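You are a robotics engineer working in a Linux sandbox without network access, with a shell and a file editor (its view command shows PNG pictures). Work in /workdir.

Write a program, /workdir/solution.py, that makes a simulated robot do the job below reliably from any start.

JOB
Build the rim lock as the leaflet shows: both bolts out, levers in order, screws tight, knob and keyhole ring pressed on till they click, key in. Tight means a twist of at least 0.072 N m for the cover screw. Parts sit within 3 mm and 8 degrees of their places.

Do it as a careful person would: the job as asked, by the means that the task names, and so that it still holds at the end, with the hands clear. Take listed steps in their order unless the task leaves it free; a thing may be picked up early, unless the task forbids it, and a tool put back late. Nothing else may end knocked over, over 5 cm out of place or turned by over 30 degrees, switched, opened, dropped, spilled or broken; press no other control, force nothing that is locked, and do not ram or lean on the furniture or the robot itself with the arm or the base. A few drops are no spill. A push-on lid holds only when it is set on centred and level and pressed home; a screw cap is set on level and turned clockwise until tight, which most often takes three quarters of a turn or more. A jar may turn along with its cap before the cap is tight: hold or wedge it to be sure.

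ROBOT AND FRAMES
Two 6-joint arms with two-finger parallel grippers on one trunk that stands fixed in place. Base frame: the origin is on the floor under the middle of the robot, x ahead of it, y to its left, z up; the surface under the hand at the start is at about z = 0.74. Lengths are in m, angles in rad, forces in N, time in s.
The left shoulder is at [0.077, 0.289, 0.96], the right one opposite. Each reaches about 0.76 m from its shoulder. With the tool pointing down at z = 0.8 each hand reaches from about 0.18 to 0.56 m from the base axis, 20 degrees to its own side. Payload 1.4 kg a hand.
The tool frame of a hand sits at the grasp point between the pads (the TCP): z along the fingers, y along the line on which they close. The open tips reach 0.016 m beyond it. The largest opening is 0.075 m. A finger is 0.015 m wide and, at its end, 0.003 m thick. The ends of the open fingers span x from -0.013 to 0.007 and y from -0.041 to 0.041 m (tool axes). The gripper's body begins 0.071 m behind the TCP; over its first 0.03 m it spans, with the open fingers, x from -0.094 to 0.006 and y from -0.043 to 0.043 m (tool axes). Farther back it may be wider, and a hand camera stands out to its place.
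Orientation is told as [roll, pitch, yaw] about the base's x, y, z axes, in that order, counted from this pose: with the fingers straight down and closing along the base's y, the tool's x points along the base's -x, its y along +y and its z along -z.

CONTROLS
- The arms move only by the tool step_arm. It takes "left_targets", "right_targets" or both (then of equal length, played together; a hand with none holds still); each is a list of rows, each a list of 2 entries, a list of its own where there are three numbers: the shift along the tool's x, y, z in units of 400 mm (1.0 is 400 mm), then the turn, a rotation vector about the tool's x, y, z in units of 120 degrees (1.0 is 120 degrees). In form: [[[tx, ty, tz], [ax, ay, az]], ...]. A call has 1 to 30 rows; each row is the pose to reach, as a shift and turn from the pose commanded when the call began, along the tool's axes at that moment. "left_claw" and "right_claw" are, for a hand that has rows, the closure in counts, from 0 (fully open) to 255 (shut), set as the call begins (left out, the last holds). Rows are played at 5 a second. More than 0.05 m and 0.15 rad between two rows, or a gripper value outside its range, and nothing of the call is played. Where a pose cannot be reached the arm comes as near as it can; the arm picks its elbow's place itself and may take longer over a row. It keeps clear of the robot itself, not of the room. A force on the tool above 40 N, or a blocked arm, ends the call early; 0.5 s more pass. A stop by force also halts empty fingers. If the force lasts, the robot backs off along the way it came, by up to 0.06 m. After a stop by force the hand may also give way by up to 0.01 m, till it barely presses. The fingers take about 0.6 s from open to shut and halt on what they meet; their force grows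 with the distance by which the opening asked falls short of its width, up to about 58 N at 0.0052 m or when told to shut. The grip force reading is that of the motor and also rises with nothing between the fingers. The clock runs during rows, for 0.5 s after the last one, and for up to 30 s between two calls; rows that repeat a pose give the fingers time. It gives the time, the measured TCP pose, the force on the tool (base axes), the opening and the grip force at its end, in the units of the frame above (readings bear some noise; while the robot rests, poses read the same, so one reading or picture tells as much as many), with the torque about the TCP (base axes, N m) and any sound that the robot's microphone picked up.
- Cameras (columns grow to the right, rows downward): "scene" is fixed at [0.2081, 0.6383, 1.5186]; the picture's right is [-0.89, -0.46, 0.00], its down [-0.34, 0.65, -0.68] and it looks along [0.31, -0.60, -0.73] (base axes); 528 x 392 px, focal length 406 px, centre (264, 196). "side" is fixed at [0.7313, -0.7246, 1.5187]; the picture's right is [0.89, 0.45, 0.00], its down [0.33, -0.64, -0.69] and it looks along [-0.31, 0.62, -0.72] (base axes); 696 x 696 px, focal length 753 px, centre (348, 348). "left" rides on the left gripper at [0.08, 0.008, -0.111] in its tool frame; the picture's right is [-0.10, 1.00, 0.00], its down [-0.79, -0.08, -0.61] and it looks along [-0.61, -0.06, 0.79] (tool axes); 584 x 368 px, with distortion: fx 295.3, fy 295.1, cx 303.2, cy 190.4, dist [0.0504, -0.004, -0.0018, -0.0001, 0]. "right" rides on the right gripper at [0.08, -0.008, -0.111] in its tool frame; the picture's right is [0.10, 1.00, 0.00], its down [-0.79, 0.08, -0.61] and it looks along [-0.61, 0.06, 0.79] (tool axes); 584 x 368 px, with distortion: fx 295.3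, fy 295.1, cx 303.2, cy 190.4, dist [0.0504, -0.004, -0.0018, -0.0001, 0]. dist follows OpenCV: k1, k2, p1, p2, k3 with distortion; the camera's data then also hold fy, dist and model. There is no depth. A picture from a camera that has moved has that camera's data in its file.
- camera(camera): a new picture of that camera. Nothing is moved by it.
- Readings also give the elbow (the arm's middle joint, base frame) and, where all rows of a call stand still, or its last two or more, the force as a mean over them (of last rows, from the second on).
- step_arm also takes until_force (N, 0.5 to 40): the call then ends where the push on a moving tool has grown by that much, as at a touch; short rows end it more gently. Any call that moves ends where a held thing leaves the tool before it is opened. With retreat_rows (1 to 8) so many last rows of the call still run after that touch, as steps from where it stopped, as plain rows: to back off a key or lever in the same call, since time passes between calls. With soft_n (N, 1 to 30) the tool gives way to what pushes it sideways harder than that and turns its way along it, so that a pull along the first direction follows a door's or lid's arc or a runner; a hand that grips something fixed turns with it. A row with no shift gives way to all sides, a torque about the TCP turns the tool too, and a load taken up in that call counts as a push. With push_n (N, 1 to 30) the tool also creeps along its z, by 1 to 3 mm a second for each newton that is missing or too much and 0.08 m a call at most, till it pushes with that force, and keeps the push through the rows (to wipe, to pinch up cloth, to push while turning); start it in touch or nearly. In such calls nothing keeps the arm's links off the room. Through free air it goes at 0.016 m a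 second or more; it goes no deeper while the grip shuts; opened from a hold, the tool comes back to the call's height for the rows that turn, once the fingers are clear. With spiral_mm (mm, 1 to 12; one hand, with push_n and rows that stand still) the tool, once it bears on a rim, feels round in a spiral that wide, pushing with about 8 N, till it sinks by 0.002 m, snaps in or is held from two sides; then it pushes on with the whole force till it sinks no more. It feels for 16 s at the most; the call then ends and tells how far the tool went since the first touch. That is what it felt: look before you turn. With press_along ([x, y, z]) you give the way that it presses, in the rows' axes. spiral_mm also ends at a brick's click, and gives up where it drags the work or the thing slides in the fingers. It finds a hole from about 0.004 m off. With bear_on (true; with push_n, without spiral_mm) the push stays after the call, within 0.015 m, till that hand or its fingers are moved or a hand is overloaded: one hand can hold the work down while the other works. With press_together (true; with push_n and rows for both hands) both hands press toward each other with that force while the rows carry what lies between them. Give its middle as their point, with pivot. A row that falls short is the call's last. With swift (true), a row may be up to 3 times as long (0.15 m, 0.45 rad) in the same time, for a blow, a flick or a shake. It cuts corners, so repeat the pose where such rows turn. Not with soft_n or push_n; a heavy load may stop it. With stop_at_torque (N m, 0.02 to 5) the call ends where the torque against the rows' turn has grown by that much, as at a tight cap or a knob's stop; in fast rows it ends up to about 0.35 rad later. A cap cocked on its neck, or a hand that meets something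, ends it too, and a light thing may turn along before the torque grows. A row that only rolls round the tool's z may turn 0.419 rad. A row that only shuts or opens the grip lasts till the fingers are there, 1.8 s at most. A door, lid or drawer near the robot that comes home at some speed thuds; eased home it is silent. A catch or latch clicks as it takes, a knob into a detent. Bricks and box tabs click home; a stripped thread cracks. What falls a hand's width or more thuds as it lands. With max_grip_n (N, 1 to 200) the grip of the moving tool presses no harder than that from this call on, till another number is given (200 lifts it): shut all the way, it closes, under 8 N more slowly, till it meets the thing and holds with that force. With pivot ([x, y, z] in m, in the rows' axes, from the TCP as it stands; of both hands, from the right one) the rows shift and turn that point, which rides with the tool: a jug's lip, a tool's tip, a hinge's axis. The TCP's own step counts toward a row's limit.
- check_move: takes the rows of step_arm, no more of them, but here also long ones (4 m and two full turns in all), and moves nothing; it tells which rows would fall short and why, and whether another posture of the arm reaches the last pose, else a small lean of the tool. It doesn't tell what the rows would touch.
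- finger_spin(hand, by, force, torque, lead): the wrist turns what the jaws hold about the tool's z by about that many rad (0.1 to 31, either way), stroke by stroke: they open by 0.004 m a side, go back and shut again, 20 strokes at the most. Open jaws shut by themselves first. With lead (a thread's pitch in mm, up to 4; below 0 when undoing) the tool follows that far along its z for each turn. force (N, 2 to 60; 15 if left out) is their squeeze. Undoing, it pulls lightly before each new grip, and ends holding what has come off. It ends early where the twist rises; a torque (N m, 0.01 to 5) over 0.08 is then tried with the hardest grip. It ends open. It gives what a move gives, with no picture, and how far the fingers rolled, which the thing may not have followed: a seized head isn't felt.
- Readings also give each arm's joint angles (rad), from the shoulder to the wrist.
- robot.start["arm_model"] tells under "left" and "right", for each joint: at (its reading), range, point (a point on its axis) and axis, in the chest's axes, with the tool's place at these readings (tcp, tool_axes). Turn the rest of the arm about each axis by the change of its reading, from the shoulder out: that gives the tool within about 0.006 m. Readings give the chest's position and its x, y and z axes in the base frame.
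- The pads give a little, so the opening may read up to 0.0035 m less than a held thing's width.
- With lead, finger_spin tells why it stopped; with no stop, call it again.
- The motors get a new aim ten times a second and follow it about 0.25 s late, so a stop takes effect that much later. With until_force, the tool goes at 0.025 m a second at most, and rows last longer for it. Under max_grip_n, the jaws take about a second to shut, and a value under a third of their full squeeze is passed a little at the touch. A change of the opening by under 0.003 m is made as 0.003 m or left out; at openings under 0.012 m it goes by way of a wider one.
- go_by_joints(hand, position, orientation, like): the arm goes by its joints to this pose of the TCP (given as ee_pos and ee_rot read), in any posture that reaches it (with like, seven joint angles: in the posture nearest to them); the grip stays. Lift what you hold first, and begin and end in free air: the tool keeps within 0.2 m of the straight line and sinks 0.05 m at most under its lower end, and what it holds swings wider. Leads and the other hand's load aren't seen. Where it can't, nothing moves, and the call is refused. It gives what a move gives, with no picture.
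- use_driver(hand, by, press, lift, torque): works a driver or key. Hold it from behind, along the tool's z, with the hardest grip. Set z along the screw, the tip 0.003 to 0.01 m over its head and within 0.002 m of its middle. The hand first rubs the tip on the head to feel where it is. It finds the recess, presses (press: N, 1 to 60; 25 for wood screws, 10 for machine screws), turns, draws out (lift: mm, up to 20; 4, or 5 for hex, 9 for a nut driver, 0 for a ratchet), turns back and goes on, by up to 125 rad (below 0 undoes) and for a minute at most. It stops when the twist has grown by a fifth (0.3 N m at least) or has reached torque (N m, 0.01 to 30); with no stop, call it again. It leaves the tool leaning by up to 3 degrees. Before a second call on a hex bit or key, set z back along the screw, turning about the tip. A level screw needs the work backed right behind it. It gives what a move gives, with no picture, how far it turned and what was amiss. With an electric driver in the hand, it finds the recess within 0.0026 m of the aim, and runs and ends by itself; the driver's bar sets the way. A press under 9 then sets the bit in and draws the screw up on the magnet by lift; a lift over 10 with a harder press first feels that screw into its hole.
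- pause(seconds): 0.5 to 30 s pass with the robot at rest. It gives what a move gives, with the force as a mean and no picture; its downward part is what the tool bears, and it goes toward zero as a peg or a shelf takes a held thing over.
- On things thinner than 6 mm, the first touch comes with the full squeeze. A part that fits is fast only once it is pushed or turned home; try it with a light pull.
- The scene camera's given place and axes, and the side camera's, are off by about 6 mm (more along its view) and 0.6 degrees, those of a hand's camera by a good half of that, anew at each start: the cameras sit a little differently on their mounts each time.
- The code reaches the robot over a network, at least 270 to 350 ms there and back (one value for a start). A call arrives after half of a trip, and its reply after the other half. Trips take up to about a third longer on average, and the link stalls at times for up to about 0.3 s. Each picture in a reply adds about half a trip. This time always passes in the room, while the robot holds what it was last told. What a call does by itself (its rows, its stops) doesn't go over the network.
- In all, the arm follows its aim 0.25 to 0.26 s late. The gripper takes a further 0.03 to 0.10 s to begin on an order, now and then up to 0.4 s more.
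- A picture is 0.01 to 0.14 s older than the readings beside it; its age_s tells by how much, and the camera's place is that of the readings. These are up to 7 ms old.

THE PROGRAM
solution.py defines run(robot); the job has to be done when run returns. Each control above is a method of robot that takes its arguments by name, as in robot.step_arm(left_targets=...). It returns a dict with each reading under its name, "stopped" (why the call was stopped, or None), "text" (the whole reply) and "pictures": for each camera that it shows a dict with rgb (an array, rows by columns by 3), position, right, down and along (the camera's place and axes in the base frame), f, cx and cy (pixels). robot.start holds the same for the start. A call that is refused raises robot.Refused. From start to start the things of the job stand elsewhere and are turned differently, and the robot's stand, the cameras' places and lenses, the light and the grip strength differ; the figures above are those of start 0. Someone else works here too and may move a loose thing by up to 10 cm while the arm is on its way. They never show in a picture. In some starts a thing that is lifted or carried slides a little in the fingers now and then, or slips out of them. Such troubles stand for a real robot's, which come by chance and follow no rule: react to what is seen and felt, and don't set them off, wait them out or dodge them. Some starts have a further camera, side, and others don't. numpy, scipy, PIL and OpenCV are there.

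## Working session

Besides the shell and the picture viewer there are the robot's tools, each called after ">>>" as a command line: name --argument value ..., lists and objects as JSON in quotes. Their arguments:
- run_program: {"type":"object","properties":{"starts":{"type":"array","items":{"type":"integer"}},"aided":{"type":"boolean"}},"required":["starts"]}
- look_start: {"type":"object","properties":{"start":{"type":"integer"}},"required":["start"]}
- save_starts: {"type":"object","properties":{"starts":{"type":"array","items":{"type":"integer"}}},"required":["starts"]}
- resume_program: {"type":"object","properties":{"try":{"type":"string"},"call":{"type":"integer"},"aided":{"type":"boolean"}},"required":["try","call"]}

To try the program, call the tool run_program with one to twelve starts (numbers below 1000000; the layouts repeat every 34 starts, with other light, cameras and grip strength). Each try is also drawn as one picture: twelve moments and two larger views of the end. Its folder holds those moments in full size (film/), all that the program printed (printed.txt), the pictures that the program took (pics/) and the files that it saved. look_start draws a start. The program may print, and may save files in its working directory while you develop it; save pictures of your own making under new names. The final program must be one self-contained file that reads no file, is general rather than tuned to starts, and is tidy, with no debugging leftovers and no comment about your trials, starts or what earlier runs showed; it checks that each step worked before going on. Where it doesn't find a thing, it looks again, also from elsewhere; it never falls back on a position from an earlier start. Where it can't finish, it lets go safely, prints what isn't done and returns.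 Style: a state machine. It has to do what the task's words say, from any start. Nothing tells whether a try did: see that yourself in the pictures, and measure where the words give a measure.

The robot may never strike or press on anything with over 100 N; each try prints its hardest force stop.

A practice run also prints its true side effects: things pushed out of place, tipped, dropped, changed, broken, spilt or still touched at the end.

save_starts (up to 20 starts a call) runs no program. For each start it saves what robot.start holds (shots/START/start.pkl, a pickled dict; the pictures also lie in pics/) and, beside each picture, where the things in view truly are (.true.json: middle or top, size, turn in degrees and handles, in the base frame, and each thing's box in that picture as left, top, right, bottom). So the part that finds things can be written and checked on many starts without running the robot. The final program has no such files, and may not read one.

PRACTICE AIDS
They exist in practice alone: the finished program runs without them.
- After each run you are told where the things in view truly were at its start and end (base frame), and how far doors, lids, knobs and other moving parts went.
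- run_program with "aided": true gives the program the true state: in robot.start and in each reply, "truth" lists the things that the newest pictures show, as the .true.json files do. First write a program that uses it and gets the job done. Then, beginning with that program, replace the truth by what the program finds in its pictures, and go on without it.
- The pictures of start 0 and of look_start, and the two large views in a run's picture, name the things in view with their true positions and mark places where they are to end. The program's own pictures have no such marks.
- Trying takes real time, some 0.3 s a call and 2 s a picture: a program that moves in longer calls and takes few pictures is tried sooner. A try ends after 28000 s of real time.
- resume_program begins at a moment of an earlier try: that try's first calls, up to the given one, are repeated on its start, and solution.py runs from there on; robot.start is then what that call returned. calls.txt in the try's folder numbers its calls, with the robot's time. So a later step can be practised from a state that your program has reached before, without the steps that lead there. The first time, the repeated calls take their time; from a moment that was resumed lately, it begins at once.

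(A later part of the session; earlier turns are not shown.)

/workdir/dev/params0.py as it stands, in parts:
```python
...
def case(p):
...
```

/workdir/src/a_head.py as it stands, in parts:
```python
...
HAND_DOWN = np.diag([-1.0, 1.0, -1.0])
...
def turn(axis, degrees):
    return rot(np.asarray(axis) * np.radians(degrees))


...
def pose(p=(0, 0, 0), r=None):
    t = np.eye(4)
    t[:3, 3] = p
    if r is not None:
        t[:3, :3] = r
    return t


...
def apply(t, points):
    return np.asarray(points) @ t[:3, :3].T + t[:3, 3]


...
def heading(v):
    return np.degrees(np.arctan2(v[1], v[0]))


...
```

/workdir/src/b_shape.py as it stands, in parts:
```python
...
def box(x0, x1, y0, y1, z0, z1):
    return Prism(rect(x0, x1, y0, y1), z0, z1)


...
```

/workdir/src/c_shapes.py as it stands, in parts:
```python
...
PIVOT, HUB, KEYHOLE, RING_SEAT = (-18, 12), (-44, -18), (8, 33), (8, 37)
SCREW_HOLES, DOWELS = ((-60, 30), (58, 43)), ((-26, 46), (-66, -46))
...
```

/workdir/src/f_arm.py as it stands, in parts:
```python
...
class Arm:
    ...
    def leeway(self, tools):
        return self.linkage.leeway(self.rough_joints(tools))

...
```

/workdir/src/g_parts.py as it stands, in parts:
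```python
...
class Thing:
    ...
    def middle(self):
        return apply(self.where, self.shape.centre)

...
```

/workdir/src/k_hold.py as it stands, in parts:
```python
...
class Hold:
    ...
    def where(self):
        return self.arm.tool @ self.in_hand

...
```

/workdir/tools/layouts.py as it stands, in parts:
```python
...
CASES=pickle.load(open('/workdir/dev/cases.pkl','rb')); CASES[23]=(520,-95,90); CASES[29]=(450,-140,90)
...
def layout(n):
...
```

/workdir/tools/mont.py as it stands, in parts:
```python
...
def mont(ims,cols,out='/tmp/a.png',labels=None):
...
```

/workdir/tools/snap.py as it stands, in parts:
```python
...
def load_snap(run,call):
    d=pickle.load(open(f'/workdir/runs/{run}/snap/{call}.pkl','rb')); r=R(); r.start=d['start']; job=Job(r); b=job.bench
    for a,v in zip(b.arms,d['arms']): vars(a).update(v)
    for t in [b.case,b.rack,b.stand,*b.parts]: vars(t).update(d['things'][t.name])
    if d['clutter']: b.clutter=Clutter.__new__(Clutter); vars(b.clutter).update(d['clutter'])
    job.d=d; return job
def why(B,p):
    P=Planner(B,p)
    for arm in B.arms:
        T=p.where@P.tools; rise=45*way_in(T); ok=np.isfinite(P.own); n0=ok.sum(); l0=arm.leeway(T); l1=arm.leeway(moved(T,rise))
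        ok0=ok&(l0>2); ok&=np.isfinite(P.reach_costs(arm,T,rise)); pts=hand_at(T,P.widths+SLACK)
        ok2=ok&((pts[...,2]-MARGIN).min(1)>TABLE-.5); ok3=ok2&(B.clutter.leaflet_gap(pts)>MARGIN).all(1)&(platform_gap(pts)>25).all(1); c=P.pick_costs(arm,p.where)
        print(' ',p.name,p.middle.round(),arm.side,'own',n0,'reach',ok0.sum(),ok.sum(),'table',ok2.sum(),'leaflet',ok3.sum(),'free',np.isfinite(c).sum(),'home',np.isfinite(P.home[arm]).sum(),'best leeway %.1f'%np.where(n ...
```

```bash
cd /workdir && cat src/k_hold.py src/l_job.py dev/wrap.py tools/mk.py tools/ev.py tools/snap.py
```

```text
# ---------------------------------------------------------------- a part in a hand

def clipped(vector, length):
    return vector * min(1.0, length / (np.linalg.norm(vector) + 1e-9))


def track(match, guess, frame, doubt, *ranges):
    """Score and pose of a thing that most likely lies at the guess, but may have moved within the ranges."""
    near = match.refine(guess, frame, doubt, (1.5, 1, 0.7, 0.7))
    far = match.refine(match.search(guess, frame, *ranges), frame, 3 * doubt, (1.5, 1, 0.7, 0.7))
    stayed, moved_off = match.score(near), match.score(far)
    return (moved_off, far) if moved_off > 1.1 * stayed + 0.01 else (stayed, near)


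class Hold:
    """A part between the fingers of one hand."""
    PRELOAD = 5.0
    SPOTS = np.dstack(np.meshgrid(steps(4, 0.25), steps(4, 0.25)))
    BELIEF = 1 / (1 + (SPOTS ** 2).sum(-1) / 3) ** 2

    def __init__(self, bench, arm, part, grip, where):
        """Shuts the fingers on a part that is at `where`."""
        self.bench, self.arm, self.part, self.grip = bench, arm, part, grip
        off = inv(arm.tool) @ where @ grip.tool
        self.in_hand = pose(off[:3, 3] * (1, 0, 1), rot(rotvec(off[:3, :3]) * Y)) @ inv(grip.tool)
        arm.set_opening(0)

    @property
    def where(self):
        return self.arm.tool @ self.in_hand

    @property
    def firm(self):
        return max(self.grip.width - 4.5, 0.6) < self.arm.opening < self.grip.width + 2

    def tool_for(self, where):
        return where @ inv(self.in_hand)

    def inspect(self, view):
        """Measures how the part sits in the fingers."""
        tool = self.arm.tool
        match = Match([view], self.part.shape, self.bench.others(self.part), self.part.cue)
        score, where = track(match, self.where, tool @ pose(Z * 10), sigmas((0.8, 0.4, 0.5), (0.7, 1.5, 1.5)),
                             steps(6, 1), steps(1, 1), steps(6, 2), [0], steps(12, 2), steps(2, 2))
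        self.in_hand = inv(tool) @ where
        self.arm.load = apply(self.in_hand, self.part.shape.skin)
        return score

    def bring(self, where, within):
        self.arm.settle(self.tool_for(where), within, apply(self.in_hand, self.part.tip))

    def offset(self, goal):
        return apply(self.where, self.part.tip) - apply(goal, self.part.tip)

    def sink(self, goal, slack):
        """Lets the part down by stages, with a light load, and tells whether it got down to the goal."""
        arm, tip = self.arm, apply(self.in_hand, self.part.tip)
        height, before = self.offset(goal)[2], np.inf
        while height > 0.3 and before - height > 1.2:
            arm.play(glide(arm.aim, shifted(arm.aim, arm.plumb() * (slack - arm.strain(tip)[2] - min(height + 2, self.PRELOAD))), 3.0))
            height, before = self.offset(goal)[2], height
        return height < 1.3

    def feel_in(self, goal, taps=16):
        """Sinks the part to the goal. Where it lands on a rim, it taps about for the way in."""
        arm, tip = self.arm, apply(self.in_hand, self.part.tip)
        slack, belief = arm.strain(tip)[2], self.BELIEF.copy()
        seated = self.sink(goal, slack)
        for _ in range(taps):
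            if seated:
                break
            landed = self.offset(goal)
            belief *= 1 - 0.8 * np.exp(-((self.SPOTS - landed[:2]) ** 2).sum(-1) / 0.6)
            spot = self.SPOTS.reshape(-1, 2)[ndimage.gaussian_filter(belief, 1.5).argmax()]
            arm.hop(np.r_[clipped(spot - landed[:2], 2.5), 0], self.PRELOAD + 4)
            seated = self.offset(goal)[2] < max(landed[2] - 1.5, 1.3) and self.sink(goal, slack)
        return seated

    def let_go(self, way):
        """Opens the fingers as far as there is room, and takes them away."""
        arm = self.arm
        self.part.where = self.where
        openings = np.minimum(self.grip.width + np.arange(RELEASE, 12, 1.5), WIDEST)
        room = gaps(hand_at(arm.tool[None], openings), self.bench.others(self.part)).min(1)
        arm.set_opening(openings[np.argmax(np.minimum(room, (openings - self.grip.width) / 2))])
        arm.load = np.zeros((0, 3))
        arm.move(shifted(arm.tool, way), 8.0)


# ---------------------------------------------------------------- the job

class Job:
    """The state machine. Each state is a method that returns the next one, or None at the end."""

    def __init__(self, robot):
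        self.bench = Bench([Arm(robot, side) for side in ("right", "left")])
        self.part = self.plan = self.hold = None

    def survey(self):
        for arm in self.bench.arms:
            arm.park()
        self.bench.survey()
        return self.next_part

    def next_part(self):
        self.part = next((part for part in self.bench.parts if not part.fitted), None)
        return self.choose if self.part else self.finish

    def choose(self):
        self.plan = Planner(self.bench, self.part).best()
        return self.pick

    def confirm(self, view):
        part = self.part
        match = Match([view], part.shape, self.bench.others(part), part.cue)
        yaws = [0] if part.is_round(part.where) else steps(9, 3)
        score, part.where = track(match, part.at_rest(part.where), pose(part.middle), sigmas((1.5, 1.5, 0.5), (0.3, 0.3, 3)),
                                  steps(7, 1), steps(7, 1), [0], [0], [0], yaws)
        return score

    def pick(self):
        arm, part, grip = self.bench.use(self.plan.arm), self.part, self.plan.grip
        way = way_in(part.where @ grip.tool)
        arm.set_opening(grip.width + SLACK + 6)
        arm.travel(shifted(part.where @ grip.tool, 45 * way))
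        self.confirm(arm.look())
        arm.set_opening(grip.width + SLACK)
        arm.settle(shifted(part.where @ grip.tool, 16 * way), 1.5)
        self.confirm(arm.look())
        tool = part.where @ grip.tool
        arm.settle(tool, 0.8)
        if hand_at(tool, grip.width)[:, 2].min() < TABLE + 1:
            arm.nudge(np.r_[0, 0, -2, 0, 0, 0], Z * 16)
        self.hold = Hold(self.bench, arm, part, grip, part.where)
        if not self.hold.firm:
            raise Setback(f"the fingers missed the {part.name}")
        self.hold.inspect(arm.look())
        arm.move(shifted(arm.tool, 45 * Z), 8.0)
        self.hold.inspect(arm.look())
        return self.fit if self.plan.stop is None else self.hand_over if self.plan.taker else self.set_down

    def set_down(self):
        hold, stop = self.hold, self.plan.stop
        hold.arm.travel(hold.tool_for(shifted(stop, 35 * Z)))
        hold.inspect(hold.arm.look())
        hold.bring(shifted(stop, 6 * Z), 2.0)
        hold.sink(stop, hold.arm.strain(apply(hold.in_hand, self.part.tip))[2])
        hold.let_go(40 * way_in(hold.arm.tool))
        self.hold = None
        self.part.where = self.part.at_rest(self.part.where)
        self.confirm(hold.arm.look())
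        return self.choose

    def hand_over(self):
        giving, taker, grip, part = self.hold, self.plan.taker, self.plan.taker_grip, self.part
        giver = giving.arm
        giver.travel(giving.tool_for(self.plan.stop))
        giving.inspect(giver.look())
        taker.set_opening(grip.width + SLACK)
        where = giving.where
        taker.travel(where @ grip.tool @ pose(-45 * Z))
        fingers = [(shape, giver.tool @ place) for shape, place in hand_shapes(giver.opening)]
        for back in (18, 0):
            match = Match([taker.look()], part.shape, fingers, part.cue)
            frame = pose(apply(where, part.shape.centre), taker.tool[:3, :3])
            _, where = track(match, where, frame, sigmas(1.2, 1), steps(5, 1), steps(5, 1), [0], [0], [0], steps(3, 3))
            taker.settle(where @ grip.tool @ pose(-back * Z), 1.0)
        self.hold = Hold(self.bench, taker, part, grip, where)
        giving.let_go(-45 * giver.tool[:3, 2])
        giver.park()
        self.hold.inspect(taker.look())
        return self.fit

    def fit(self):
        hold, part, bench = self.hold, self.part, self.bench
        arm, home = hold.arm, bench.case.where @ part.home
        arm.travel(hold.tool_for(shifted(home, Z * (part.entry + 18))))
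        for _ in range(3):
            view = arm.look()
            hold.inspect(view)
            home = bench.sight_lock(view, part, hold.where) @ part.home
            hold.bring(shifted(home, Z * (part.entry + 5)), 1.5)
            arm.hop(Z * 0, 4)
            view = arm.look()
            hold.inspect(view)
            home = bench.sight_lock(view, part, hold.where) @ part.home
            arm.hop(Z * (part.entry + 3) - hold.offset(home), 4)
            if hold.feel_in(shifted(home, Z * part.drop)):
                break
            arm.move(hold.tool_for(shifted(home, Z * (part.entry + 12))), 8.0)
        else:
            raise Setback(f"the {part.name} would not go in")
        if part.finish:
            return self.fasten
        hold.let_go(Z * (part.entry + 22))
        self.hold = None
        part.where = bench.case.where @ part.home
        return self.check

    def fasten(self):
        return None

    def check(self):
        arm, part = self.plan.taker or self.plan.arm, self.part
        view = arm.look()
        match = Match([view], part.shape, self.bench.others(part), part.cue)
        home = self.bench.sight_lock(view, part, part.where) @ part.home
        track(match, home, pose(apply(home, part.shape.centre)), sigmas((1, 1, 0.5), (1, 1, 2)),
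              steps(6, 1), steps(6, 1), [0], [0], [0], steps(9, 3))
        part.fitted = True
        return self.next_part

    def finish(self):
        for arm in self.bench.arms:
            arm.park()


# ================================================================ development wrapper
import zlib, pickle, time, io, os, traceback
VERBOSE = False
class Tap:
    def __init__(s, robot, calls=0): s.r, s.start, s.calls, s.t, s.last = robot, robot.start, calls, 0.0, None
    def __getattr__(s, name):
        def call(**kw):
            out = getattr(s.r, name)(**kw); s.calls += 1; s.t = out.get('time', s.t); s.last = out
            odd = [l for l in out.get('text', '').split('\n') if l and not l.startswith(('left_', 'right_', 'chest', 'time', 'left joints allow', 'right joints allow'))]
            if odd and name != 'camera': say('   <%s %s> %s' % (name, {k: v for k, v in kw.items() if 'targets' not in k and k != 'press_along'}, ' | '.join(odd)[:500]), {k: out[k] for k in out if 'sound' in k})
            return out
        return call
_LOG = open('log.txt', 'w'); _EV = open('events.pkl', 'wb'); _TAP = [None]; _JOB = [None]; _N = [0]
def say(*a):
    t = _TAP[0]; print('%4d %6.1f' % (t.calls, t.t), *a, file=_LOG, flush=True)
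def f1(v): return '[' + ' '.join('%.1f' % x for x in v) + ']'
def tw(t): return f1(t[:3]) + f1(np.degrees(t[3:]))
def _name(shape): return next((k for k, v in globals().items() if v is shape), None)
def _vid(v):
    if not hasattr(v, 'vid'):
        v.vid = _N[0]; _N[0] += 1
        pickle.dump(('view', v.vid, dict(v.picture, rgb=cv2.imencode('.png', v.rgb)[1]), v.camera, v.arm.side, v.arm.opening, v.arm.mount, v.reading), _EV); _EV.flush()
    return v.vid
def _fit(kind, views, shape, others, guess, found, score):
    ids = [_vid(v) for v in views]
    pickle.dump(('fit', kind, ids, _name(shape), [(_name(s), w) for s, w in others], guess, found, score, _TAP[0].calls), _EV); _EV.flush()
    say('   %s v%s %s score %.2f moved %s' % (kind, ids, _name(shape), score, tw(twist_between(guess, found, shape.centre))))
_track = track
def track(match, guess, *a):
    s, f = _track(match, guess, *a); _fit('track', match.views, match.shape, match.others, guess, f, s); return s, f
_fl = fit_lying
def fit_lying(part, guess, views, known, *a):
    s, f = _fl(part, guess, views, known, *a)
    if _JOB[0].part is not None and len(views) == 1: _fit('lying', views, part.shape, known, guess, f, s)
    return s, f
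_nudge = Arm.nudge
def nudge(self, twist, point):
    a = apply(self.tool, point); _nudge(self, twist, point); h = _JOB[0].hold; extra = ''
    if h is not None and h.arm is self:
        extra = 'off home ' + tw(twist_between(_JOB[0].bench.case.where @ h.part.home, h.where, h.part.tip))
    if VERBOSE: say('      nudge', f1(twist[:3]), 'went', f1(apply(self.tool, point) - a), 'strain', f1(self.strain(point)), extra)
Arm.nudge = nudge
_hop = Arm.hop
def hop(self, shift, height):
    _hop(self, shift, height); h = _JOB[0].hold; g = getattr(h, 'goal', None)
    say('      hop', f1(shift), 'at', f1(h.offset(g)) if g is not None else '')
Arm.hop = hop
_sink, _feel = Hold.sink, Hold.feel_in
def sink(self, goal, *a):
    c, o = _TAP[0].calls, self.offset(goal); r = _sink(self, goal, *a); say('     sink from', f1(o), 'to', f1(self.offset(goal)), 'in', _TAP[0].calls - c, r); return r
def feel_in(self, goal, *a):
    self.goal = goal; c = _TAP[0].calls; r = _feel(self, goal, *a); say('    FEEL', self.part.name, r, 'calls', _TAP[0].calls - c, tw(twist_between(goal, self.where, self.part.tip))); self.goal = None; return r
Hold.sink, Hold.feel_in = sink, feel_in
_settle = Arm.settle
def settle(self, target, within=1.0, point=(0, 0, 0), *a):
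    c = _TAP[0].calls; _settle(self, target, within, point, *a); say('    settled in', _TAP[0].calls - c, tw(twist_between(target, self.tool, point)))
Arm.settle = settle
_so = Arm.set_opening
def set_opening(self, width, *a):
    t = self.tool; _so(self, width, *a); say('    opening %s %.1f -> %.1f' % (self.side, width, self.opening), 'tool went', f1((self.tool - t)[:3, 3]))
Arm.set_opening = set_opening
KEEP = ('where', 'fitted', 'dismissed', 'failed_grips')
def snapshot(job, state):
    b = job.bench; things = [b.case, b.rack, b.stand, *b.parts]
    d = dict(start=dict(_TAP[0].start), state=state.__name__, part=job.part and job.part.name, calls=_TAP[0].calls,
             arms=[{k: v for k, v in vars(a).items() if k not in ('robot', 'linkage', 'reply')} for a in b.arms],
             things={t.name: {k: getattr(t, k) for k in KEEP if hasattr(t, k)} for t in things},
             bench={k: v for k, v in vars(b).items() if k in ('rounds',)}, clutter=b.clutter and vars(b.clutter))
    if d['clutter']: d['clutter'] = {k: v if k == 'low' else np.clip(v, -127, 127).astype(np.int8) for k, v in d['clutter'].items()}
    d['start']['pictures'] = {k: dict(p, rgb=None) for k, p in d['start']['pictures'].items()}
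    grip = lambda g: g and vars(g); side = lambda a: a and b.arms.index(a)
    if job.plan: p = job.plan; d['plan'] = (p.cost, side(p.arm), grip(p.grip), p.stop, side(p.taker), grip(p.taker_grip))
    if job.hold: h = job.hold; d['hold'] = (side(h.arm), grip(h.grip), {k: v for k, v in vars(h).items() if k not in ('bench', 'arm', 'part', 'grip')})
    os.makedirs('snap', exist_ok=True); pickle.dump(d, open('snap/%d.pkl' % d['calls'], 'wb'))
def restore(d, tap):
    tap.start, tap.calls = d['start'], d['calls']; job = Job(tap); b = job.bench
    for a, v in zip(b.arms, d['arms']): vars(a).update(v)
    for t in [b.case, b.rack, b.stand, *b.parts]: vars(t).update(d['things'][t.name])
    vars(b).update(d['bench'])
    if d['clutter']: b.clutter = Clutter.__new__(Clutter); vars(b.clutter).update(d['clutter'])
    job.part = d['part'] and b.named[d['part']]
    grip = lambda g: g and Grip(**g); arm = lambda k: None if k is None else b.arms[k]
    if 'plan' in d: p = d['plan']; job.plan = Plan(p[0], arm(p[1]), grip(p[2]), p[3], arm(p[4]), grip(p[5]))
    if 'hold' in d:
        h = job.hold = Hold.__new__(Hold); h.bench, h.arm, h.part, h.grip = b, arm(d['hold'][0]), job.part, grip(d['hold'][1]); vars(h).update(d['hold'][2])
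    return job, getattr(job, d['state'])
def run(robot):
    tap = _TAP[0] = Tap(robot); t0 = time.time()
    if RESUME: job, state = restore(pickle.loads(zlib.decompress(RESUME)), tap)
    else: job = Job(tap); state = job.survey
    _JOB[0] = job
    if START_STATE: state = getattr(job, START_STATE)
    while state:
        snapshot(job, state); name = state.__name__
        if STOP(job, name): break
        say('==', name, job.part and job.part.name, '(real %.0f s, cpu %.0f s)' % (time.time() - t0, time.process_time()))
        try:
            state = job.step(state) if hasattr(job, 'step') else state()
        except Exception as e:
            say(traceback.format_exc()); print('EXC', name, job.part and job.part.name, repr(e)); break
        if name == 'choose' and job.plan:
            p = job.plan; tilt = lambda T: '%.0f°' % np.degrees(np.arccos(-T[2, 2]))
            say('   plan', p.arm.side, 'cost %.1f' % p.cost, 'width', p.grip.width, 'at', f1(job.part.middle), 'tilt', tilt(job.part.where @ p.grip.tool), 'handover' if p.taker else 'relay to ' + f1(p.stop[:3, 3]) if p.stop is not None else 'direct')
    print('calls', tap.calls, 'sim %.0f' % tap.t, 'real %.0f' % (time.time() - t0), 'fitted', sum(p.fitted for p in job.bench.parts))
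#!/usr/bin/env python3
"""mk.py [--resume RUN CALL] [--stop EXPR] [--state NAME] [--extra FILE]: builds the dev solution.py"""
import argparse,glob
p=argparse.ArgumentParser(); p.add_argument('--resume',nargs=2); p.add_argument('--stop',default='False'); p.add_argument('--state'); p.add_argument('--extra'); a=p.parse_args()
s=''.join(open(f).read() for f in sorted(glob.glob('/workdir/src/*.py')))
s=s.replace('\ndef run(robot):','\ndef final_run(robot):')+open('/workdir/dev/wrap.py').read()
s+='RESUME = %r\n'%(__import__('zlib').compress(open('/workdir/runs/%s/snap/%s.pkl'%tuple(a.resume),'rb').read()) if a.resume else None)
s+='START_STATE = %r\nSTOP = lambda job, state: %s\n'%(a.state,a.stop)
if a.extra: s+=open(a.extra).read()
compile(s,'solution.py','exec'); open('/workdir/solution.py','w').write(s); print(len(s))
from lib import *
class FakeArm: pass
def events(run):
    f=open(glob.glob(f'/workdir/runs/{run}*/events.pkl')[0] if not os.path.exists(f'/workdir/runs/{run}/events.pkl') else f'/workdir/runs/{run}/events.pkl','rb'); V={}; F=[]
    while True:
        try: e=pickle.load(f)
        except Exception: break
        if e[0]=='view':
            _,k,p,cam,side,op,mount,reading=e; p['rgb']=cv2.imdecode(p['rgb'],1); v=View(p,cam); v.hand=[(s,inv(mount)@w) for s,w in hand_shapes(op)]
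            v.side,v.opening,v.mount,v.reading,v.vid=side,op,mount,reading,k; v.tool=cam@inv(mount); V[k]=v
        else:
            _,kind,ids,sh,others,guess,found,score,call=e; G=globals(); o=R(); o.kind,o.views,o.name,o.shape,o.guess,o.found,o.score,o.call=kind,[V[i] for i in ids],sh,G.get(sh),guess,found,score,call
            o.others=[(G[s],w) for s,w in others if s]; F.append(o)
    return V,F
class R: pass
def show(run,picks,size=520,cols=3,guess=False):
    """picks: list of 'vid' or 'vid:SHAPE' (crop round that shape); all fits of the view are drawn"""
    V,F=events(run); ims=[]; labels=[]
    for p in picks:
        vid,*rest=str(p).split(':'); v=V[int(vid)]; fs=[f for f in F if v in f.views]
        items=[(f.shape,f.guess if guess else f.found) for f in fs]; box=None; pad=12
        if rest and rest[0]=='all': box=[(0,0),(583,367)]
        elif rest and rest[0][0].isdigit(): b=list(map(int,rest[0].split(','))); box=[b[:2],b[2:]]; pad=0
        elif rest:
            f=next(f for f in fs if f.name==rest[0]); box=v.project(apply(f.found,f.shape.skin)); box=np.clip(box,0,[583,367]); pad=22
        U=[v.project(apply(T,v.visible_edges(f.shape,T,f.others)[0])) for f,(S,T) in zip(fs,items)]
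        B=np.vstack(U) if box is None else np.array(box); 
        if not len(B): B=np.array([(0,0),(583,367)])
        a=np.clip(B.min(0)-pad,0,[570,355]).astype(int); b=np.maximum(B.max(0)+pad,a+10).astype(int)
        im=v.rgb[a[1]:b[1],a[0]:b[0]]; im=(255*np.clip(im/max(np.percentile(im,97),1),0,1)**.7).astype(np.uint8); z=size/max(im.shape[:2])
        im=cv2.resize(im,None,fx=z,fy=z,interpolation=cv2.INTER_CUBIC)
        for A,c in zip(U,[(255,0,0),(0,255,0),(0,255,255),(255,0,255),(255,255,0)]*3):
            for u in ((A-a+.5)*z-.5).round().astype(int):
                if 0<=u[0]<im.shape[1] and 0<=u[1]<im.shape[0]: im[u[1],u[0]]=c
        ims.append(im); labels.append('v%s '%vid+' '.join('%s %.2f'%(f.name[:5],f.score) for f in fs))
    mont(ims,cols,labels=labels)
if __name__=='__main__':
    a=sys.argv[2:]; kw={k:int(v) for k,v in (x.split('=') for x in a if '=' in x)}
    show(sys.argv[1],[x for x in a if '=' not in x],**kw)
from layouts import *
def load_snap(run,call):
    d=pickle.load(open(f'/workdir/runs/{run}/snap/{call}.pkl','rb')); r=R(); r.start=d['start']; job=Job(r); b=job.bench
    for a,v in zip(b.arms,d['arms']): vars(a).update(v)
    for t in [b.case,b.rack,b.stand,*b.parts]: vars(t).update(d['things'][t.name])
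    if d['clutter']: b.clutter=Clutter.__new__(Clutter); vars(b.clutter).update(d['clutter'])
    job.d=d; return job
def why(B,p):
    P=Planner(B,p)
    for arm in B.arms:
        T=p.where@P.tools; rise=45*way_in(T); ok=np.isfinite(P.own); n0=ok.sum(); l0=arm.leeway(T); l1=arm.leeway(moved(T,rise))
        ok0=ok&(l0>2); ok&=np.isfinite(P.reach_costs(arm,T,rise)); pts=hand_at(T,P.widths+SLACK)
        ok2=ok&((pts[...,2]-MARGIN).min(1)>TABLE-.5); ok3=ok2&(B.clutter.leaflet_gap(pts)>MARGIN).all(1)&(platform_gap(pts)>25).all(1); c=P.pick_costs(arm,p.where)
        print(' ',p.name,p.middle.round(),arm.side,'own',n0,'reach',ok0.sum(),ok.sum(),'table',ok2.sum(),'leaflet',ok3.sum(),'free',np.isfinite(c).sum(),'home',np.isfinite(P.home[arm]).sum(),'best leeway %.1f'%np.where(np.isfinite(P.own),l0,-9).max())
```

```bash
cd /workdir && cat tools/lib.py tools/layouts.py tools/plans.py tools/mont.py | head -150; ls shots | head -50; ls shots/0 shots/0/pics; cat runs/016_start0/log.txt | tail -60
```

```text
import sys,pickle,time,glob,os
sys.path.insert(0,'/workdir/tools')
for _f in sorted(glob.glob('/workdir/src/*.py')): exec(compile(open(_f).read(),_f,'exec'))
from mont import mont
np.set_printoptions(precision=2,suppress=True,linewidth=200)
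def draw(v,items,z=3,pad=12,others=(),box=None):
    U=[v.project(apply(T,v.visible_edges(S,T,others)[0])) for S,T in items]; A=np.vstack(U+[v.project(apply(items[0][1],items[0][0].centre[None]))])
    B=A if box is None else np.array(box); a=np.clip(B.min(0)-pad,0,[570,355]).astype(int); b=np.maximum(B.max(0)+pad,a+10).astype(int)
    im=v.rgb[a[1]:b[1],a[0]:b[0]]; im=(255*np.clip(im/max(np.percentile(im,97),1),0,1)**.8).astype(np.uint8)
    if z>10: z=min(8,z/max(im.shape[:2]))
    im=cv2.resize(im,None,fx=z,fy=z,interpolation=cv2.INTER_CUBIC)
    for u in ((A-a+.5)*z-.5).round().astype(int):
        if 0<=u[0]<im.shape[1] and 0<=u[1]<im.shape[0]: im[u[1],u[0]]=(255,0,0)
    return im
from offline import *
CASES=pickle.load(open('/workdir/dev/cases.pkl','rb')); CASES[23]=(520,-95,90); CASES[29]=(450,-140,90)
LEAF=pickle.load(open('/workdir/dev/leaflets.pkl','rb'))
def fake_clutter(n):
    c=Clutter.__new__(Clutter); b=LEAF[n].copy(); b[:,:150]&=False; b[:,-150:]&=False; b=ndimage.binary_dilation(b,iterations=3); c.low=np.array([150.,-600.])
    c.to_broad=(ndimage.distance_transform_edt(~b)-ndimage.distance_transform_edt(b))*2; b[:25]=True; c.to_any=ndimage.distance_transform_edt(~b)*2
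    return c
def layout(n):
    r=R(); r.start=pickle.load(open(f'/workdir/shots/{n}/start.pkl','rb')); B=Bench([Arm(r,s) for s in('right','left')]); B.clutter=fake_clutter(n)
    rng=np.random.default_rng(n); T=truth(n); used=[]
    lev=[t for t in T if 'lever' in t['name']]; yaw=lev[0]['yaw']+180
    B.case.where=flat(*CASES[n][:2],TABLE,CASES[n][2])
    for p in B.parts:
        ts=[t for t in T if t['name']==NAMES.get(p.name,p.name.replace(' lever',' lock lever')) and t not in used]
        if not ts: continue
        t=ts[0]; used.append(t); y=t['yaw']+{'follower':90}.get(p.name,180)
        if p.name in('key','first screw','second screw'): y=rng.uniform(0,360)
        W=flat(0,0,TABLE,y)@p.rests[0]; d=np.array(t['centre'])*1000-apply(W,p.shape.centre)
        p.where=shifted(W,d*(1,1,p.name in('cover','spindle')))
    B.rack.where=shifted(B.named['blue lever'].where,-14*Z); B.stand.where=shifted(B.named['spindle'].where,-4*Z)
    return B
def att(T): 
    z=T[:3,2]; return '%2.0f°'%np.degrees(np.arccos(-z[2]))
import sys; sys.path.insert(0,'/workdir/tools')
from snap import *
for n in map(int,sys.argv[1:]):
    B=layout(n); out=[]; t0=time.time()
    for p in B.parts:
        if p.where is not None:
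            try:
                pl=Planner(B,p).best(); kind='H' if pl.taker else 'R' if pl.stop is not None else ''
                out.append('%s:%s%s%.0f'%(p.name[:3],pl.arm.side[0],kind,pl.cost))
            except Setback as e: out.append(p.name[:3]+':XXX'); why(B,p)
        p.where=B.case.where@p.home
    print(n,' '.join(out),'%.0fs'%(time.time()-t0),flush=True)
import cv2, numpy as np
def mont(ims,cols,out='/tmp/a.png',labels=None):
    h=max(i.shape[0] for i in ims); w=max(i.shape[1] for i in ims)
    W=np.zeros((h*((len(ims)+cols-1)//cols),w*cols,3),np.uint8)
    for k,i in enumerate(ims):
        if i.ndim==2: i=np.dstack([i]*3)
        y,x=(k//cols)*h,(k%cols)*w; W[y:y+i.shape[0],x:x+i.shape[1]]=i
        if labels: cv2.putText(W,str(labels[k]),(x+3,y+14),cv2.FONT_HERSHEY_SIMPLEX,0.5,(255,255,0),1)
    cv2.imwrite(out,W[:,:,::-1])
0
1
10
11
12
13
14
15
16
17
18
19
2
20
21
22
23
24
25
26
27
28
29
3
30
31
32
33
4
5
6
7
8
9
shots/0:
pics
start.pkl

shots/0/pics:
000_left.json
000_left.png
000_left.true.json
000_right.json
000_right.png
000_right.true.json
000_scene.json
000_scene.png
000_scene.true.json
000_side.json
000_side.png
000_side.true.json
  96  256.0     settled in 2 [0.3 -0.1 -0.5][-0.0 0.0 -0.1]
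  97  257.8     opening right 0.0 -> 23.2 tool went [0.3 0.3 0.5]
  99  259.1    track v[2] DEADBOLT score 0.67 moved [0.3 0.3 -0.3][-0.0 0.0 -0.0]
 102  263.2    track v[3] DEADBOLT score 0.66 moved [0.1 0.1 -0.1][0.3 0.3 0.1]
 102  263.2 == fit deadbolt (real 367 s, cpu 99 s)
 105  270.3    track v[4] DEADBOLT score 0.68 moved [-0.1 0.5 -0.2][0.3 0.1 -0.1]
 105  270.3    track v[4] CASE score 0.56 moved [0.8 -0.5 0.1][-0.1 0.0 -0.2]
 108  274.2     settled in 3 [-0.2 -0.7 -2.1][-0.4 0.2 0.1]
 109  275.8       hop [0.0 0.0 0.0] at 
 111  277.1    track v[5] DEADBOLT score 0.65 moved [-0.0 0.2 -0.1][0.3 0.1 -0.0]
 111  277.1    track v[5] CASE score 0.56 moved [1.2 -0.5 0.3][0.0 0.2 0.1]
 112  279.4       hop [0.6 -0.2 0.4] at 
 115  282.9      sink from [0.5 0.5 23.5] to [1.2 1.9 18.2] in 3 False
 116  285.0       hop [-1.2 -1.9 0.0] at [2.4 1.9 18.1]
 117  287.0       hop [-2.0 -1.6 0.0] at [-2.0 0.9 18.1]
 118  289.1       hop [2.0 -0.9 0.0] at [-1.3 -0.2 18.3]
 119  291.1       hop [1.6 0.2 0.0] at [1.1 0.0 17.9]
 120  293.1       hop [-1.1 -0.0 0.0] at [0.6 0.2 17.6]
 121  295.1       hop [-0.9 -0.5 0.0] at [0.3 -1.4 17.6]
 122  297.1       hop [-0.6 1.6 0.0] at [-0.9 -2.2 14.9]
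 126  302.1      sink from [-0.9 -2.2 14.9] to [-1.0 -2.0 -0.9] in 4 True
 126  302.1     FEEL deadbolt True calls 14 [-1.0 -2.0 -0.9][0.3 -0.2 -0.0]
 127  303.9     opening right 33.5 -> 33.1 tool went [1.0 0.3 0.6]
 128  305.9 == check deadbolt (real 421 s, cpu 99 s)
 130  307.2    track v[6] CASE score 0.57 moved [0.5 0.0 0.2][0.0 -0.0 0.0]
 130  307.2    track v[6] DEADBOLT score 0.71 moved [-0.7 -2.0 -1.0][0.3 0.0 0.1]
 130  307.2 == next_part deadbolt (real 423 s, cpu 99 s)
 130  307.2 == choose red lever (real 423 s, cpu 99 s)
 130  307.2    plan right cost 2.0 width 28 at [498.0 38.2 755.5] tilt 30° direct
 130  307.2 == pick red lever (real 423 s, cpu 100 s)
 131  309.6     opening right 42.0 -> 42.2 tool went [0.1 0.0 0.1]
 134  315.8    track v[7] LEVER score 0.68 moved [-0.4 -0.2 -0.6][0.1 0.1 -0.2]
 135  318.4     opening right 36.0 -> 36.1 tool went [-0.3 -0.2 -3.4]
 137  320.8     settled in 2 [-0.3 0.3 -0.1][0.0 0.1 0.2]
 139  322.1    track v[8] LEVER score 0.68 moved [-0.6 0.6 -0.4][0.1 0.1 0.1]
 141  324.7     settled in 2 [-0.2 0.7 0.1][0.0 0.0 0.0]
 142  326.5     opening right 0.0 -> 26.6 tool went [0.7 0.6 0.4]
 144  327.8    track v[9] LEVER score 0.67 moved [-0.3 0.2 -0.3][-0.1 0.4 -0.3]
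 147  331.9    track v[10] LEVER score 0.66 moved [0.0 0.1 -0.0][0.1 0.3 -0.0]
 147  331.9 == fit red lever (real 452 s, cpu 100 s)
 148  337.8    <step_arm {}> stopped in row 21 (right hand): the held thing left the tool; the commanded pose is now the measured one {}
 148  337.8 Traceback (most recent call last):
  File "solution.py", line 1924, in run
    state = job.step(state) if hasattr(job, 'step') else state()
                                                         ~~~~~^^
  File "solution.py", line 1786, in fit
    arm.travel(hold.tool_for(shifted(home, Z * (part.entry + 18))))
    ~~~~~~~~~~^^^^^^^^^^^^^^^^^^^^^^^^^^^^^^^^^^^^^^^^^^^^^^^^^^^^^
  File "solution.py", line 986, in travel
    self.follow([*self.linkage.tool(up[1:]), *map(self.raised, self.linkage.tool(across[1:-1])),
    ~~~~~~~~~~~^^^^^^^^^^^^^^^^^^^^^^^^^^^^^^^^^^^^^^^^^^^^^^^^^^^^^^^^^^^^^^^^^^^^^^^^^^^^^^^^^
                 *self.linkage.tool(down[::-1])])
                 ^^^^^^^^^^^^^^^^^^^^^^^^^^^^^^^^
  File "solution.py", line 990, in follow
    self.play([aim for a, b in zip([self.aim, *poses], poses) for aim in glide(a, b, 40.0)])
    ~~~~~~~~~^^^^^^^^^^^^^^^^^^^^^^^^^^^^^^^^^^^^^^^^^^^^^^^^^^^^^^^^^^^^^^^^^^^^^^^^^^^^^^^
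  File "solution.py", line 927, in play
    raise Setback(self.reply["stopped"] or f"the {self.side} hand fell short of a pose")
<run_path>.Setback: stopped in row 21 (right hand): the held thing left the tool; the commanded pose is now the measured one
```

View /workdir/start0/pics/000_side.png

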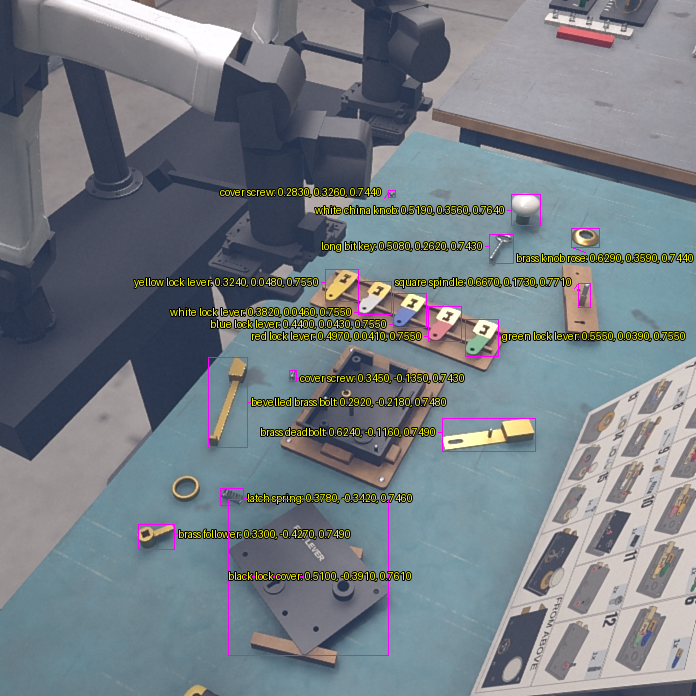

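```bash
cd /workdir && export OMP_NUM_THREADS=1 && ls runs/016_start19 runs/016_start19/snap && tail -30 runs/016_start19/log.txt && cat > /tmp/t.py <<'E'
import sys; sys.path.insert(0,'/workdir/tools')
from snap import *
import glob
c=max(int(os.path.basename(f)[:-4]) for f in glob.glob('/workdir/runs/016_start19/snap/*'))
j=load_snap('016_start19',c); B=j.bench; print(c)
for p in [B.case,*B.parts]: print(p.name, None if p.where is None else (p.middle.round(1), round(heading(p.where[:3,0])), p.where[:3,2].round(2)))
why(B,B.named['spring'])
E
python /tmp/t.py; nproc; free -g
```

```text
runs/016_start19:
calls.txt
events.pkl
film
film.png
log.txt
pics
printed.txt
snap
solution.py

runs/016_start19/snap:
0.pkl
104.pkl
122.pkl
124.pkl
147.pkl
163.pkl
165.pkl
180.pkl
194.pkl
196.pkl
223.pkl
238.pkl
240.pkl
257.pkl
270.pkl
272.pkl
287.pkl
299.pkl
301.pkl
317.pkl
338.pkl
340.pkl
359.pkl
402.pkl
404.pkl
86.pkl
 386  706.3       hop [2.5 0.5 0.0] at [1.4 0.9 3.0]
 387  708.3       hop [-1.9 -0.2 0.0] at [-3.1 0.3 2.9]
 388  710.3       hop [2.5 0.4 0.0] at [2.2 0.9 3.1]
 388  710.3     FEEL follower False calls 20 [2.2 0.9 3.1][0.1 0.3 -0.1]
 391  713.3    track v[55] FOLLOWER score 0.46 moved [0.1 0.0 0.1][0.0 -0.6 0.2]
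 391  713.3    track v[55] CASE score 0.49 moved [1.4 -0.5 1.0][0.1 0.3 0.0]
 392  714.9     settled in 1 [0.5 0.1 0.5][0.1 -0.3 -0.1]
 393  716.7       hop [0.0 0.0 0.0] at 
 395  718.0    track v[56] FOLLOWER score 0.45 moved [0.0 0.0 0.1][0.0 -0.2 0.2]
 395  718.0    track v[56] CASE score 0.48 moved [1.3 -0.3 0.8][0.1 0.3 -0.1]
 396  720.5       hop [-1.3 -0.0 -1.5] at 
 400  725.0      sink from [-1.7 -0.3 11.0] to [0.0 0.1 0.1] in 4 True
 400  725.0     FEEL follower True calls 4 [0.0 0.1 0.1][0.1 -0.5 0.4]
 401  726.8     opening right 27.3 -> 27.4 tool went [0.0 -0.3 -0.6]
 402  728.6 == check follower (real 1021 s, cpu 109 s)
 404  729.9    track v[57] CASE score 0.49 moved [1.2 0.2 1.1][0.1 0.2 -0.0]
 404  729.9    track v[57] FOLLOWER score 0.57 moved [-0.5 -0.0 0.0][-0.2 -0.9 0.8]
 404  729.9 == next_part follower (real 1024 s, cpu 109 s)
 404  729.9 == choose spring (real 1024 s, cpu 109 s)
 404  729.9 Traceback (most recent call last):
  File "solution.py", line 1924, in run
    state = job.step(state) if hasattr(job, 'step') else state()
                                                         ~~~~~^^
  File "solution.py", line 1719, in choose
    self.plan = Planner(self.bench, self.part).best()
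                ~~~~~~~~~~~~~~~~~~~~~~~~~~~~~~~~~~~^^
  File "solution.py", line 1595, in best
    raise Setback(f"no hand can bring the {self.part.name} home from where it lies")
<run_path>.Setback: no hand can bring the spring home from where it lies

404
case (array([ 419.9, -200.9,  757.4]), 90, array([ 0., -0.,  1.]))
deadbolt (array([ 407.9, -170.4,  761.3]), 90, array([ 0., -0.,  1.]))
red lever (array([ 407.9, -191.7,  756.3]), 90, array([ 0., -0.,  1.]))
yellow lever (array([ 407.9, -191.7,  759.3]), 90, array([ 0., -0.,  1.]))
green lever (array([ 407.9, -191.7,  762.3]), 90, array([ 0., -0.,  1.]))
blue lever (array([ 407.9, -191.7,  765.3]), 90, array([ 0., -0.,  1.]))
white lever (array([ 407.9, -191.7,  768.3]), 90, array([ 0., -0.,  1.]))
latch (array([ 457.9, -184.2,  759.8]), 90, array([ 0., -0.,  1.]))
follower (array([ 448.9, -244.9,  760.8]), 0, array([ 0., -0.,  1.]))
spring (array([ 510.8, -317.3,  744.2]), 168, array([-1.  , -0.02,  0.  ]))
cover (array([ 536.1, -459.2,  759.9]), 80, array([ 0.22, -0.06,  0.97]))
first screw (array([ 590.6, -117.9,  744.2]), -171, array([ 0.16, -0.97,  0.18]))
second screw (array([454.5, 131.3, 744. ]), -56, array([0.81, 0.56, 0.18]))
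spindle (array([524.5, 115. , 770.9]), 70, array([-0.,  0.,  1.]))
rose (array([ 542. , -197.5,  744. ]), 0, array([ 0., -0.,  1.]))
keyhole ring (array([ 388.5, -448.7,  744.5]), 0, array([ 0., -0.,  1.]))
knob (array([643.8, 117.5, 764.2]), 0, array([ 0., -0.,  1.]))
key (array([419. , 335.4, 744.7]), 47, array([-0.73,  0.67, -0.12]))
  spring [ 511. -317.  744.] right own 120 reach 76 72 table 58 leaflet 58 free 46 home 0 best leeway 47.4
  spring [ 511. -317.  744.] left own 120 reach 0 0 table 0 leaflet 0 free 0 home 0 best leeway -57.3
1
               total        used        free      shared  buff/cache   available
Mem:               3           0           3           0           0           3
Swap:              0           0           0
```

```bash
cd /workdir && ls runs/016_start19/film runs/016_start19/pics | head -40; ls runs/016_start19/pics | wc -l; du -sh runs; df -h /workdir | tail -1
```

```text
runs/016_start19/film:
00_0s.png
01_23s.png
02_54s.png
03_104s.png
04_137s.png
05_170s.png
06_240s.png
07_297s.png
08_375s.png
09_491s.png
10_609s.png
11_731s.png

runs/016_start19/pics:
000_left.json
000_left.png
000_right.json
000_right.png
000_scene.json
000_scene.png
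000_side.json
000_side.png
012_right.json
012_right.png
016_right.json
016_right.png
020_right.json
020_right.png
024_right.json
024_right.png
028_right.json
028_right.png
031_right.json
031_right.png
039_left.json
039_left.png
043_left.json
043_left.png
046_left.json
172
517M	runs
/dev/vda        252G  2.1G   80G   3% /
```

```bash
cd /workdir && export OMP_NUM_THREADS=1 && cat > /tmp/t.py <<'E'
import sys; sys.path.insert(0,'/workdir/tools')
from snap import *
for n in range(34):
    B=layout(n); out=[]
    for h in (*SCREW_HOLES,HUB,RING_SEAT):
        p=apply(B.case.where,(*h,35+16))
        best=[]
        for arm in B.arms:
            yaws=np.arange(-180,180,5); T=np.array([pose(p,turn(Z,y)@HAND_DOWN) for y in yaws]); l=arm.leeway(T)
            best.append((int((l>0).sum()*5),arm.side[0],int(np.hypot(*(p-arm.linkage.base)[:2]))))
        out.append('%3d%s %d'%max(best,key=lambda b:(b[0],-b[2])))
    print(n,np.round(CASES[n]),' | '.join(out))
print(np.degrees(B.arms[0].linkage.limits).round(), B.arms[0].linkage.lengths, B.arms[0].linkage.wrist)
E
python /tmp/t.py
```

```text
0 [ 469. -145.   87.] 245r 387 | 245r 427 | 245r 438 | 245r 407
1 [ 460. -100.   91.] 245r 396 | 245r 438 | 245r 446 | 245r 417
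2 [414. -96.  87.] 245r 352 | 245r 410 | 250r 402 | 245r 383
3 [ 420. -156.   89.] 250r 339 | 250r 376 | 245r 390 | 245r 357
4 [365. -54.  89.] 250r 331 | 250l 395 | 250r 380 | 250r 370
5 [455. -89.  94.] 250r 398 | 250r 437 | 245r 448 | 245r 417
6 [ 474. -195.   88.] 250r 384 | 245r 408 | 250r 434 | 250r 394
7 [ 426. -140.   88.] 250r 348 | 245r 392 | 250r 399 | 250r 370
8 [453.  -3.  91.] 250r 434 | 245l 426 | 245r 483 | 245l 462
9 [ 463. -102.   92.] 245r 399 | 245r 439 | 245r 449 | 245r 419
10 [472. -85.  89.] 250r 411 | 245r 460 | 245r 462 | 245r 436
11 [ 466. -151.   89.] 250r 385 | 245r 419 | 245r 436 | 250r 401
12 [ 517. -210.   85.] 245r 423 | 245r 445 | 245r 473 | 245r 432
13 [466.   1.  90.] 250r 446 | 245l 435 | 160r 495 | 245l 469
14 [422. -36.  94.] 245r 392 | 245l 422 | 245r 442 | 245r 422
15 [416. -88.  91.] 245r 360 | 245r 412 | 245r 410 | 245r 387
16 [401.  15.  93.] 245r 403 | 250l 374 | 245r 451 | 250l 412
17 [ 425. -150.   94.] 245r 350 | 250r 378 | 245r 400 | 245r 362
18 [ 526. -191.   90.] 245r 438 | 245r 454 | 195r 488 | 245r 444
19 [ 410. -204.   90.] 250r 321 | 250r 342 | 250r 371 | 250r 329
20 [355. -48.  90.] 250r 327 | 245l 384 | 250r 375 | 250l 427
21 [ 411. -209.   92.] 250r 324 | 250r 340 | 250r 373 | 250r 329
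22 [458. -54.  92.] 245r 414 | 245l 461 | 245r 464 | 245r 440
23 [520 -95  90] 245r 453 | 175r 492 | 130r 504 | 245r 473
24 [378. -93.  92.] 250r 325 | 245r 379 | 245r 375 | 250r 353
25 [404. -41.  88.] 250r 370 | 250l 413 | 245r 419 | 250l 452
26 [ 470. -200.   90.] 245r 381 | 250r 400 | 250r 431 | 245r 388
27 [474. -79.  93.] 250r 419 | 245r 460 | 245r 469 | 245r 439
28 [518. -84.  93.] 245r 457 | 165r 493 | 120r 507 | 245r 475
29 [ 450 -140   90] 245r 373 | 250r 409 | 245r 424 | 245r 390
30 [507. -89.  92.] 245r 445 | 245r 482 | 160r 495 | 245r 464
31 [411.  -7.  89.] 245r 396 | 245l 396 | 245r 444 | 245l 433
32 [358.  20.  95.] 250r 375 | 250l 337 | 245r 423 | 250l 379
33 [408. -94.  88.] 245r 348 | 250l 454 | 245r 399 | 245r 378
[[-148.  173.]
 [ -88.  118.]
 [-102.   71.]
 [-164.   12.]
 [ -88.   88.]
 [-118.  118.]] [ 19.98 264.05 252.21  73.92] [ -43.94   -0.   -166.33]
```

```bash
cd /workdir && grep -l "left the tool" runs/*/log.txt runs/*/printed.txt 2>/dev/null; for r in runs/01[3-6]*; do echo $r $(grep -c "== pick" $r/log.txt 2>/dev/null); done; cat runs/016_start0/calls.txt | tail -5 | cut -c1-300; ls pics | head -30
```

```text
runs/016_start0/log.txt
runs/016_start16/log.txt
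runs/016_start0/printed.txt
runs/016_start16/printed.txt
runs/013_start0 0
runs/013_start2 2
runs/013_start3 2
runs/013_start4 2
runs/014_start2 0
runs/015_start4 1
runs/016_start0 2
runs/016_start16 1
runs/016_start19 8
runs/016_start7 2
144 328.1 s camera
145 330.6 s step_arm
146 331.9 s pause
147 332.2 s camera
148 337.8 s step_arm
```

```bash
cd /workdir && ls -la pics | head; ls runs/003_start0/pics | grep png | tr '\n' ' '; echo; ls runs/004_start0/pics | grep png | tr '\n' ' '; export OMP_NUM_THREADS=1; cat > /tmp/t.py <<'E'
import sys; sys.path.insert(0,'/workdir/tools')
from mont import *
import glob
fs=sorted(glob.glob('/workdir/runs/003_start0/pics/*.png'))
fs=[f for f in fs if 'left' in f or 'right' in f][:48]
mont([cv2.resize(cv2.imread(f)[:,:,::-1],(195,123)) for f in fs],8,labels=[f.split('/')[-1][:5] for f in fs])
E
python /tmp/t.py
```

```text
total 8
drwxr-xr-x  2 agent agent 4096 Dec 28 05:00 .
drwxr-xr-x 10 agent agent 4096 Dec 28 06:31 ..
000_left.png 000_right.png 000_scene.png 000_side.png 002_right.png 006_right.png 
000_left.png 000_right.png 000_scene.png 000_side.png 005_right.png 009_right.png 014_right.png 019_right.png 023_right.png 028_right.png 033_right.png 038_right.png 042_right.png 
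```

View /tmp/a.png

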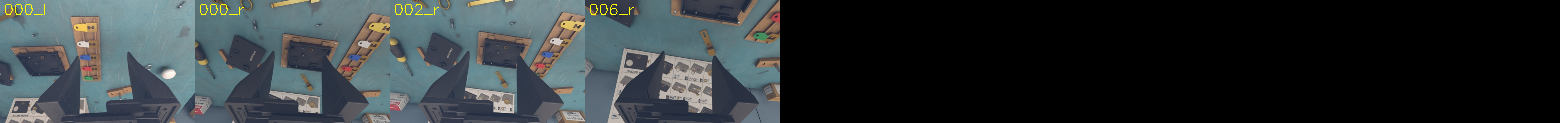

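```bash
cd /workdir && export OMP_NUM_THREADS=1; cat > /tmp/t.py <<'E'
import sys; sys.path.insert(0,'/workdir/tools')
from mont import *
import glob
fs=sorted(glob.glob('/workdir/runs/00[45]_start0/pics/*.png'))
fs=[f for f in fs if ('left' in f or 'right' in f) and '000_' not in f][:32]
mont([cv2.resize(cv2.imread(f)[:,:,::-1],(195,123)) for f in fs],8,labels=[f.split('/')[-3][:3]+'/'+f.split('/')[-1][:5] for f in fs])
E
python /tmp/t.py
```

```text
(no output)
```

View /tmp/a.png

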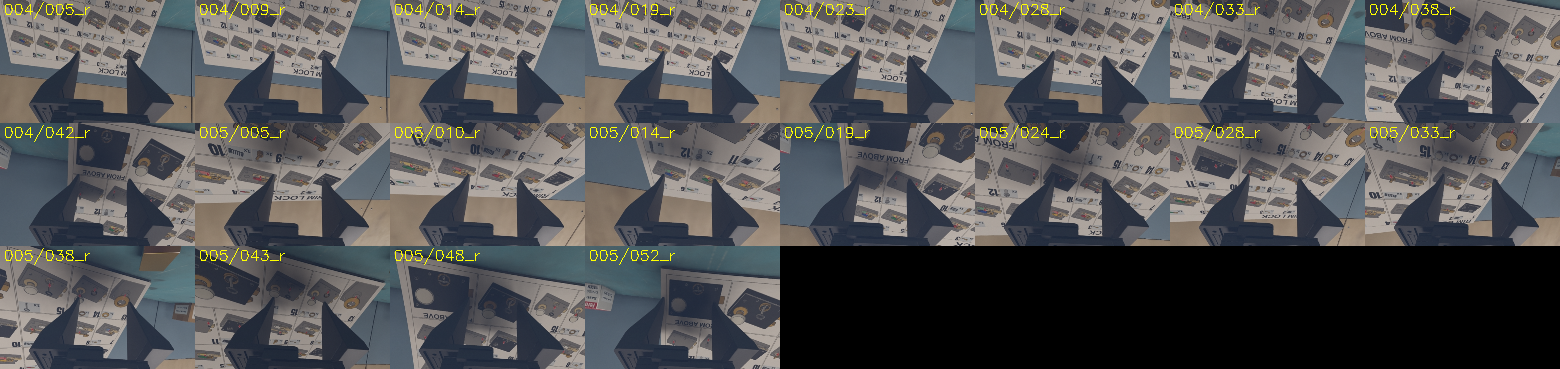

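```bash
cd /workdir && export OMP_NUM_THREADS=1; cat > /tmp/t.py <<'E'
import sys; sys.path.insert(0,'/workdir/tools')
from mont import *
def L(f,box,z):
    im=cv2.imread('/workdir/runs/'+f)[:,:,::-1]; im=im[box[1]:box[3],box[0]:box[2]][::-1,::-1]
    im=(255*np.clip(im/np.percentile(im,98),0,1)**.75).astype(np.uint8); return cv2.resize(im,None,fx=z,fy=z,interpolation=cv2.INTER_CUBIC)
mont([L('005_start0/pics/043_right.png',(0,0,584,200),2.4),L('005_start0/pics/014_right.png',(0,0,584,200),2.4),L('005_start0/pics/052_right.png',(0,0,584,200),2.4)],1)
E
python /tmp/t.py
```

```text
(no output)
```

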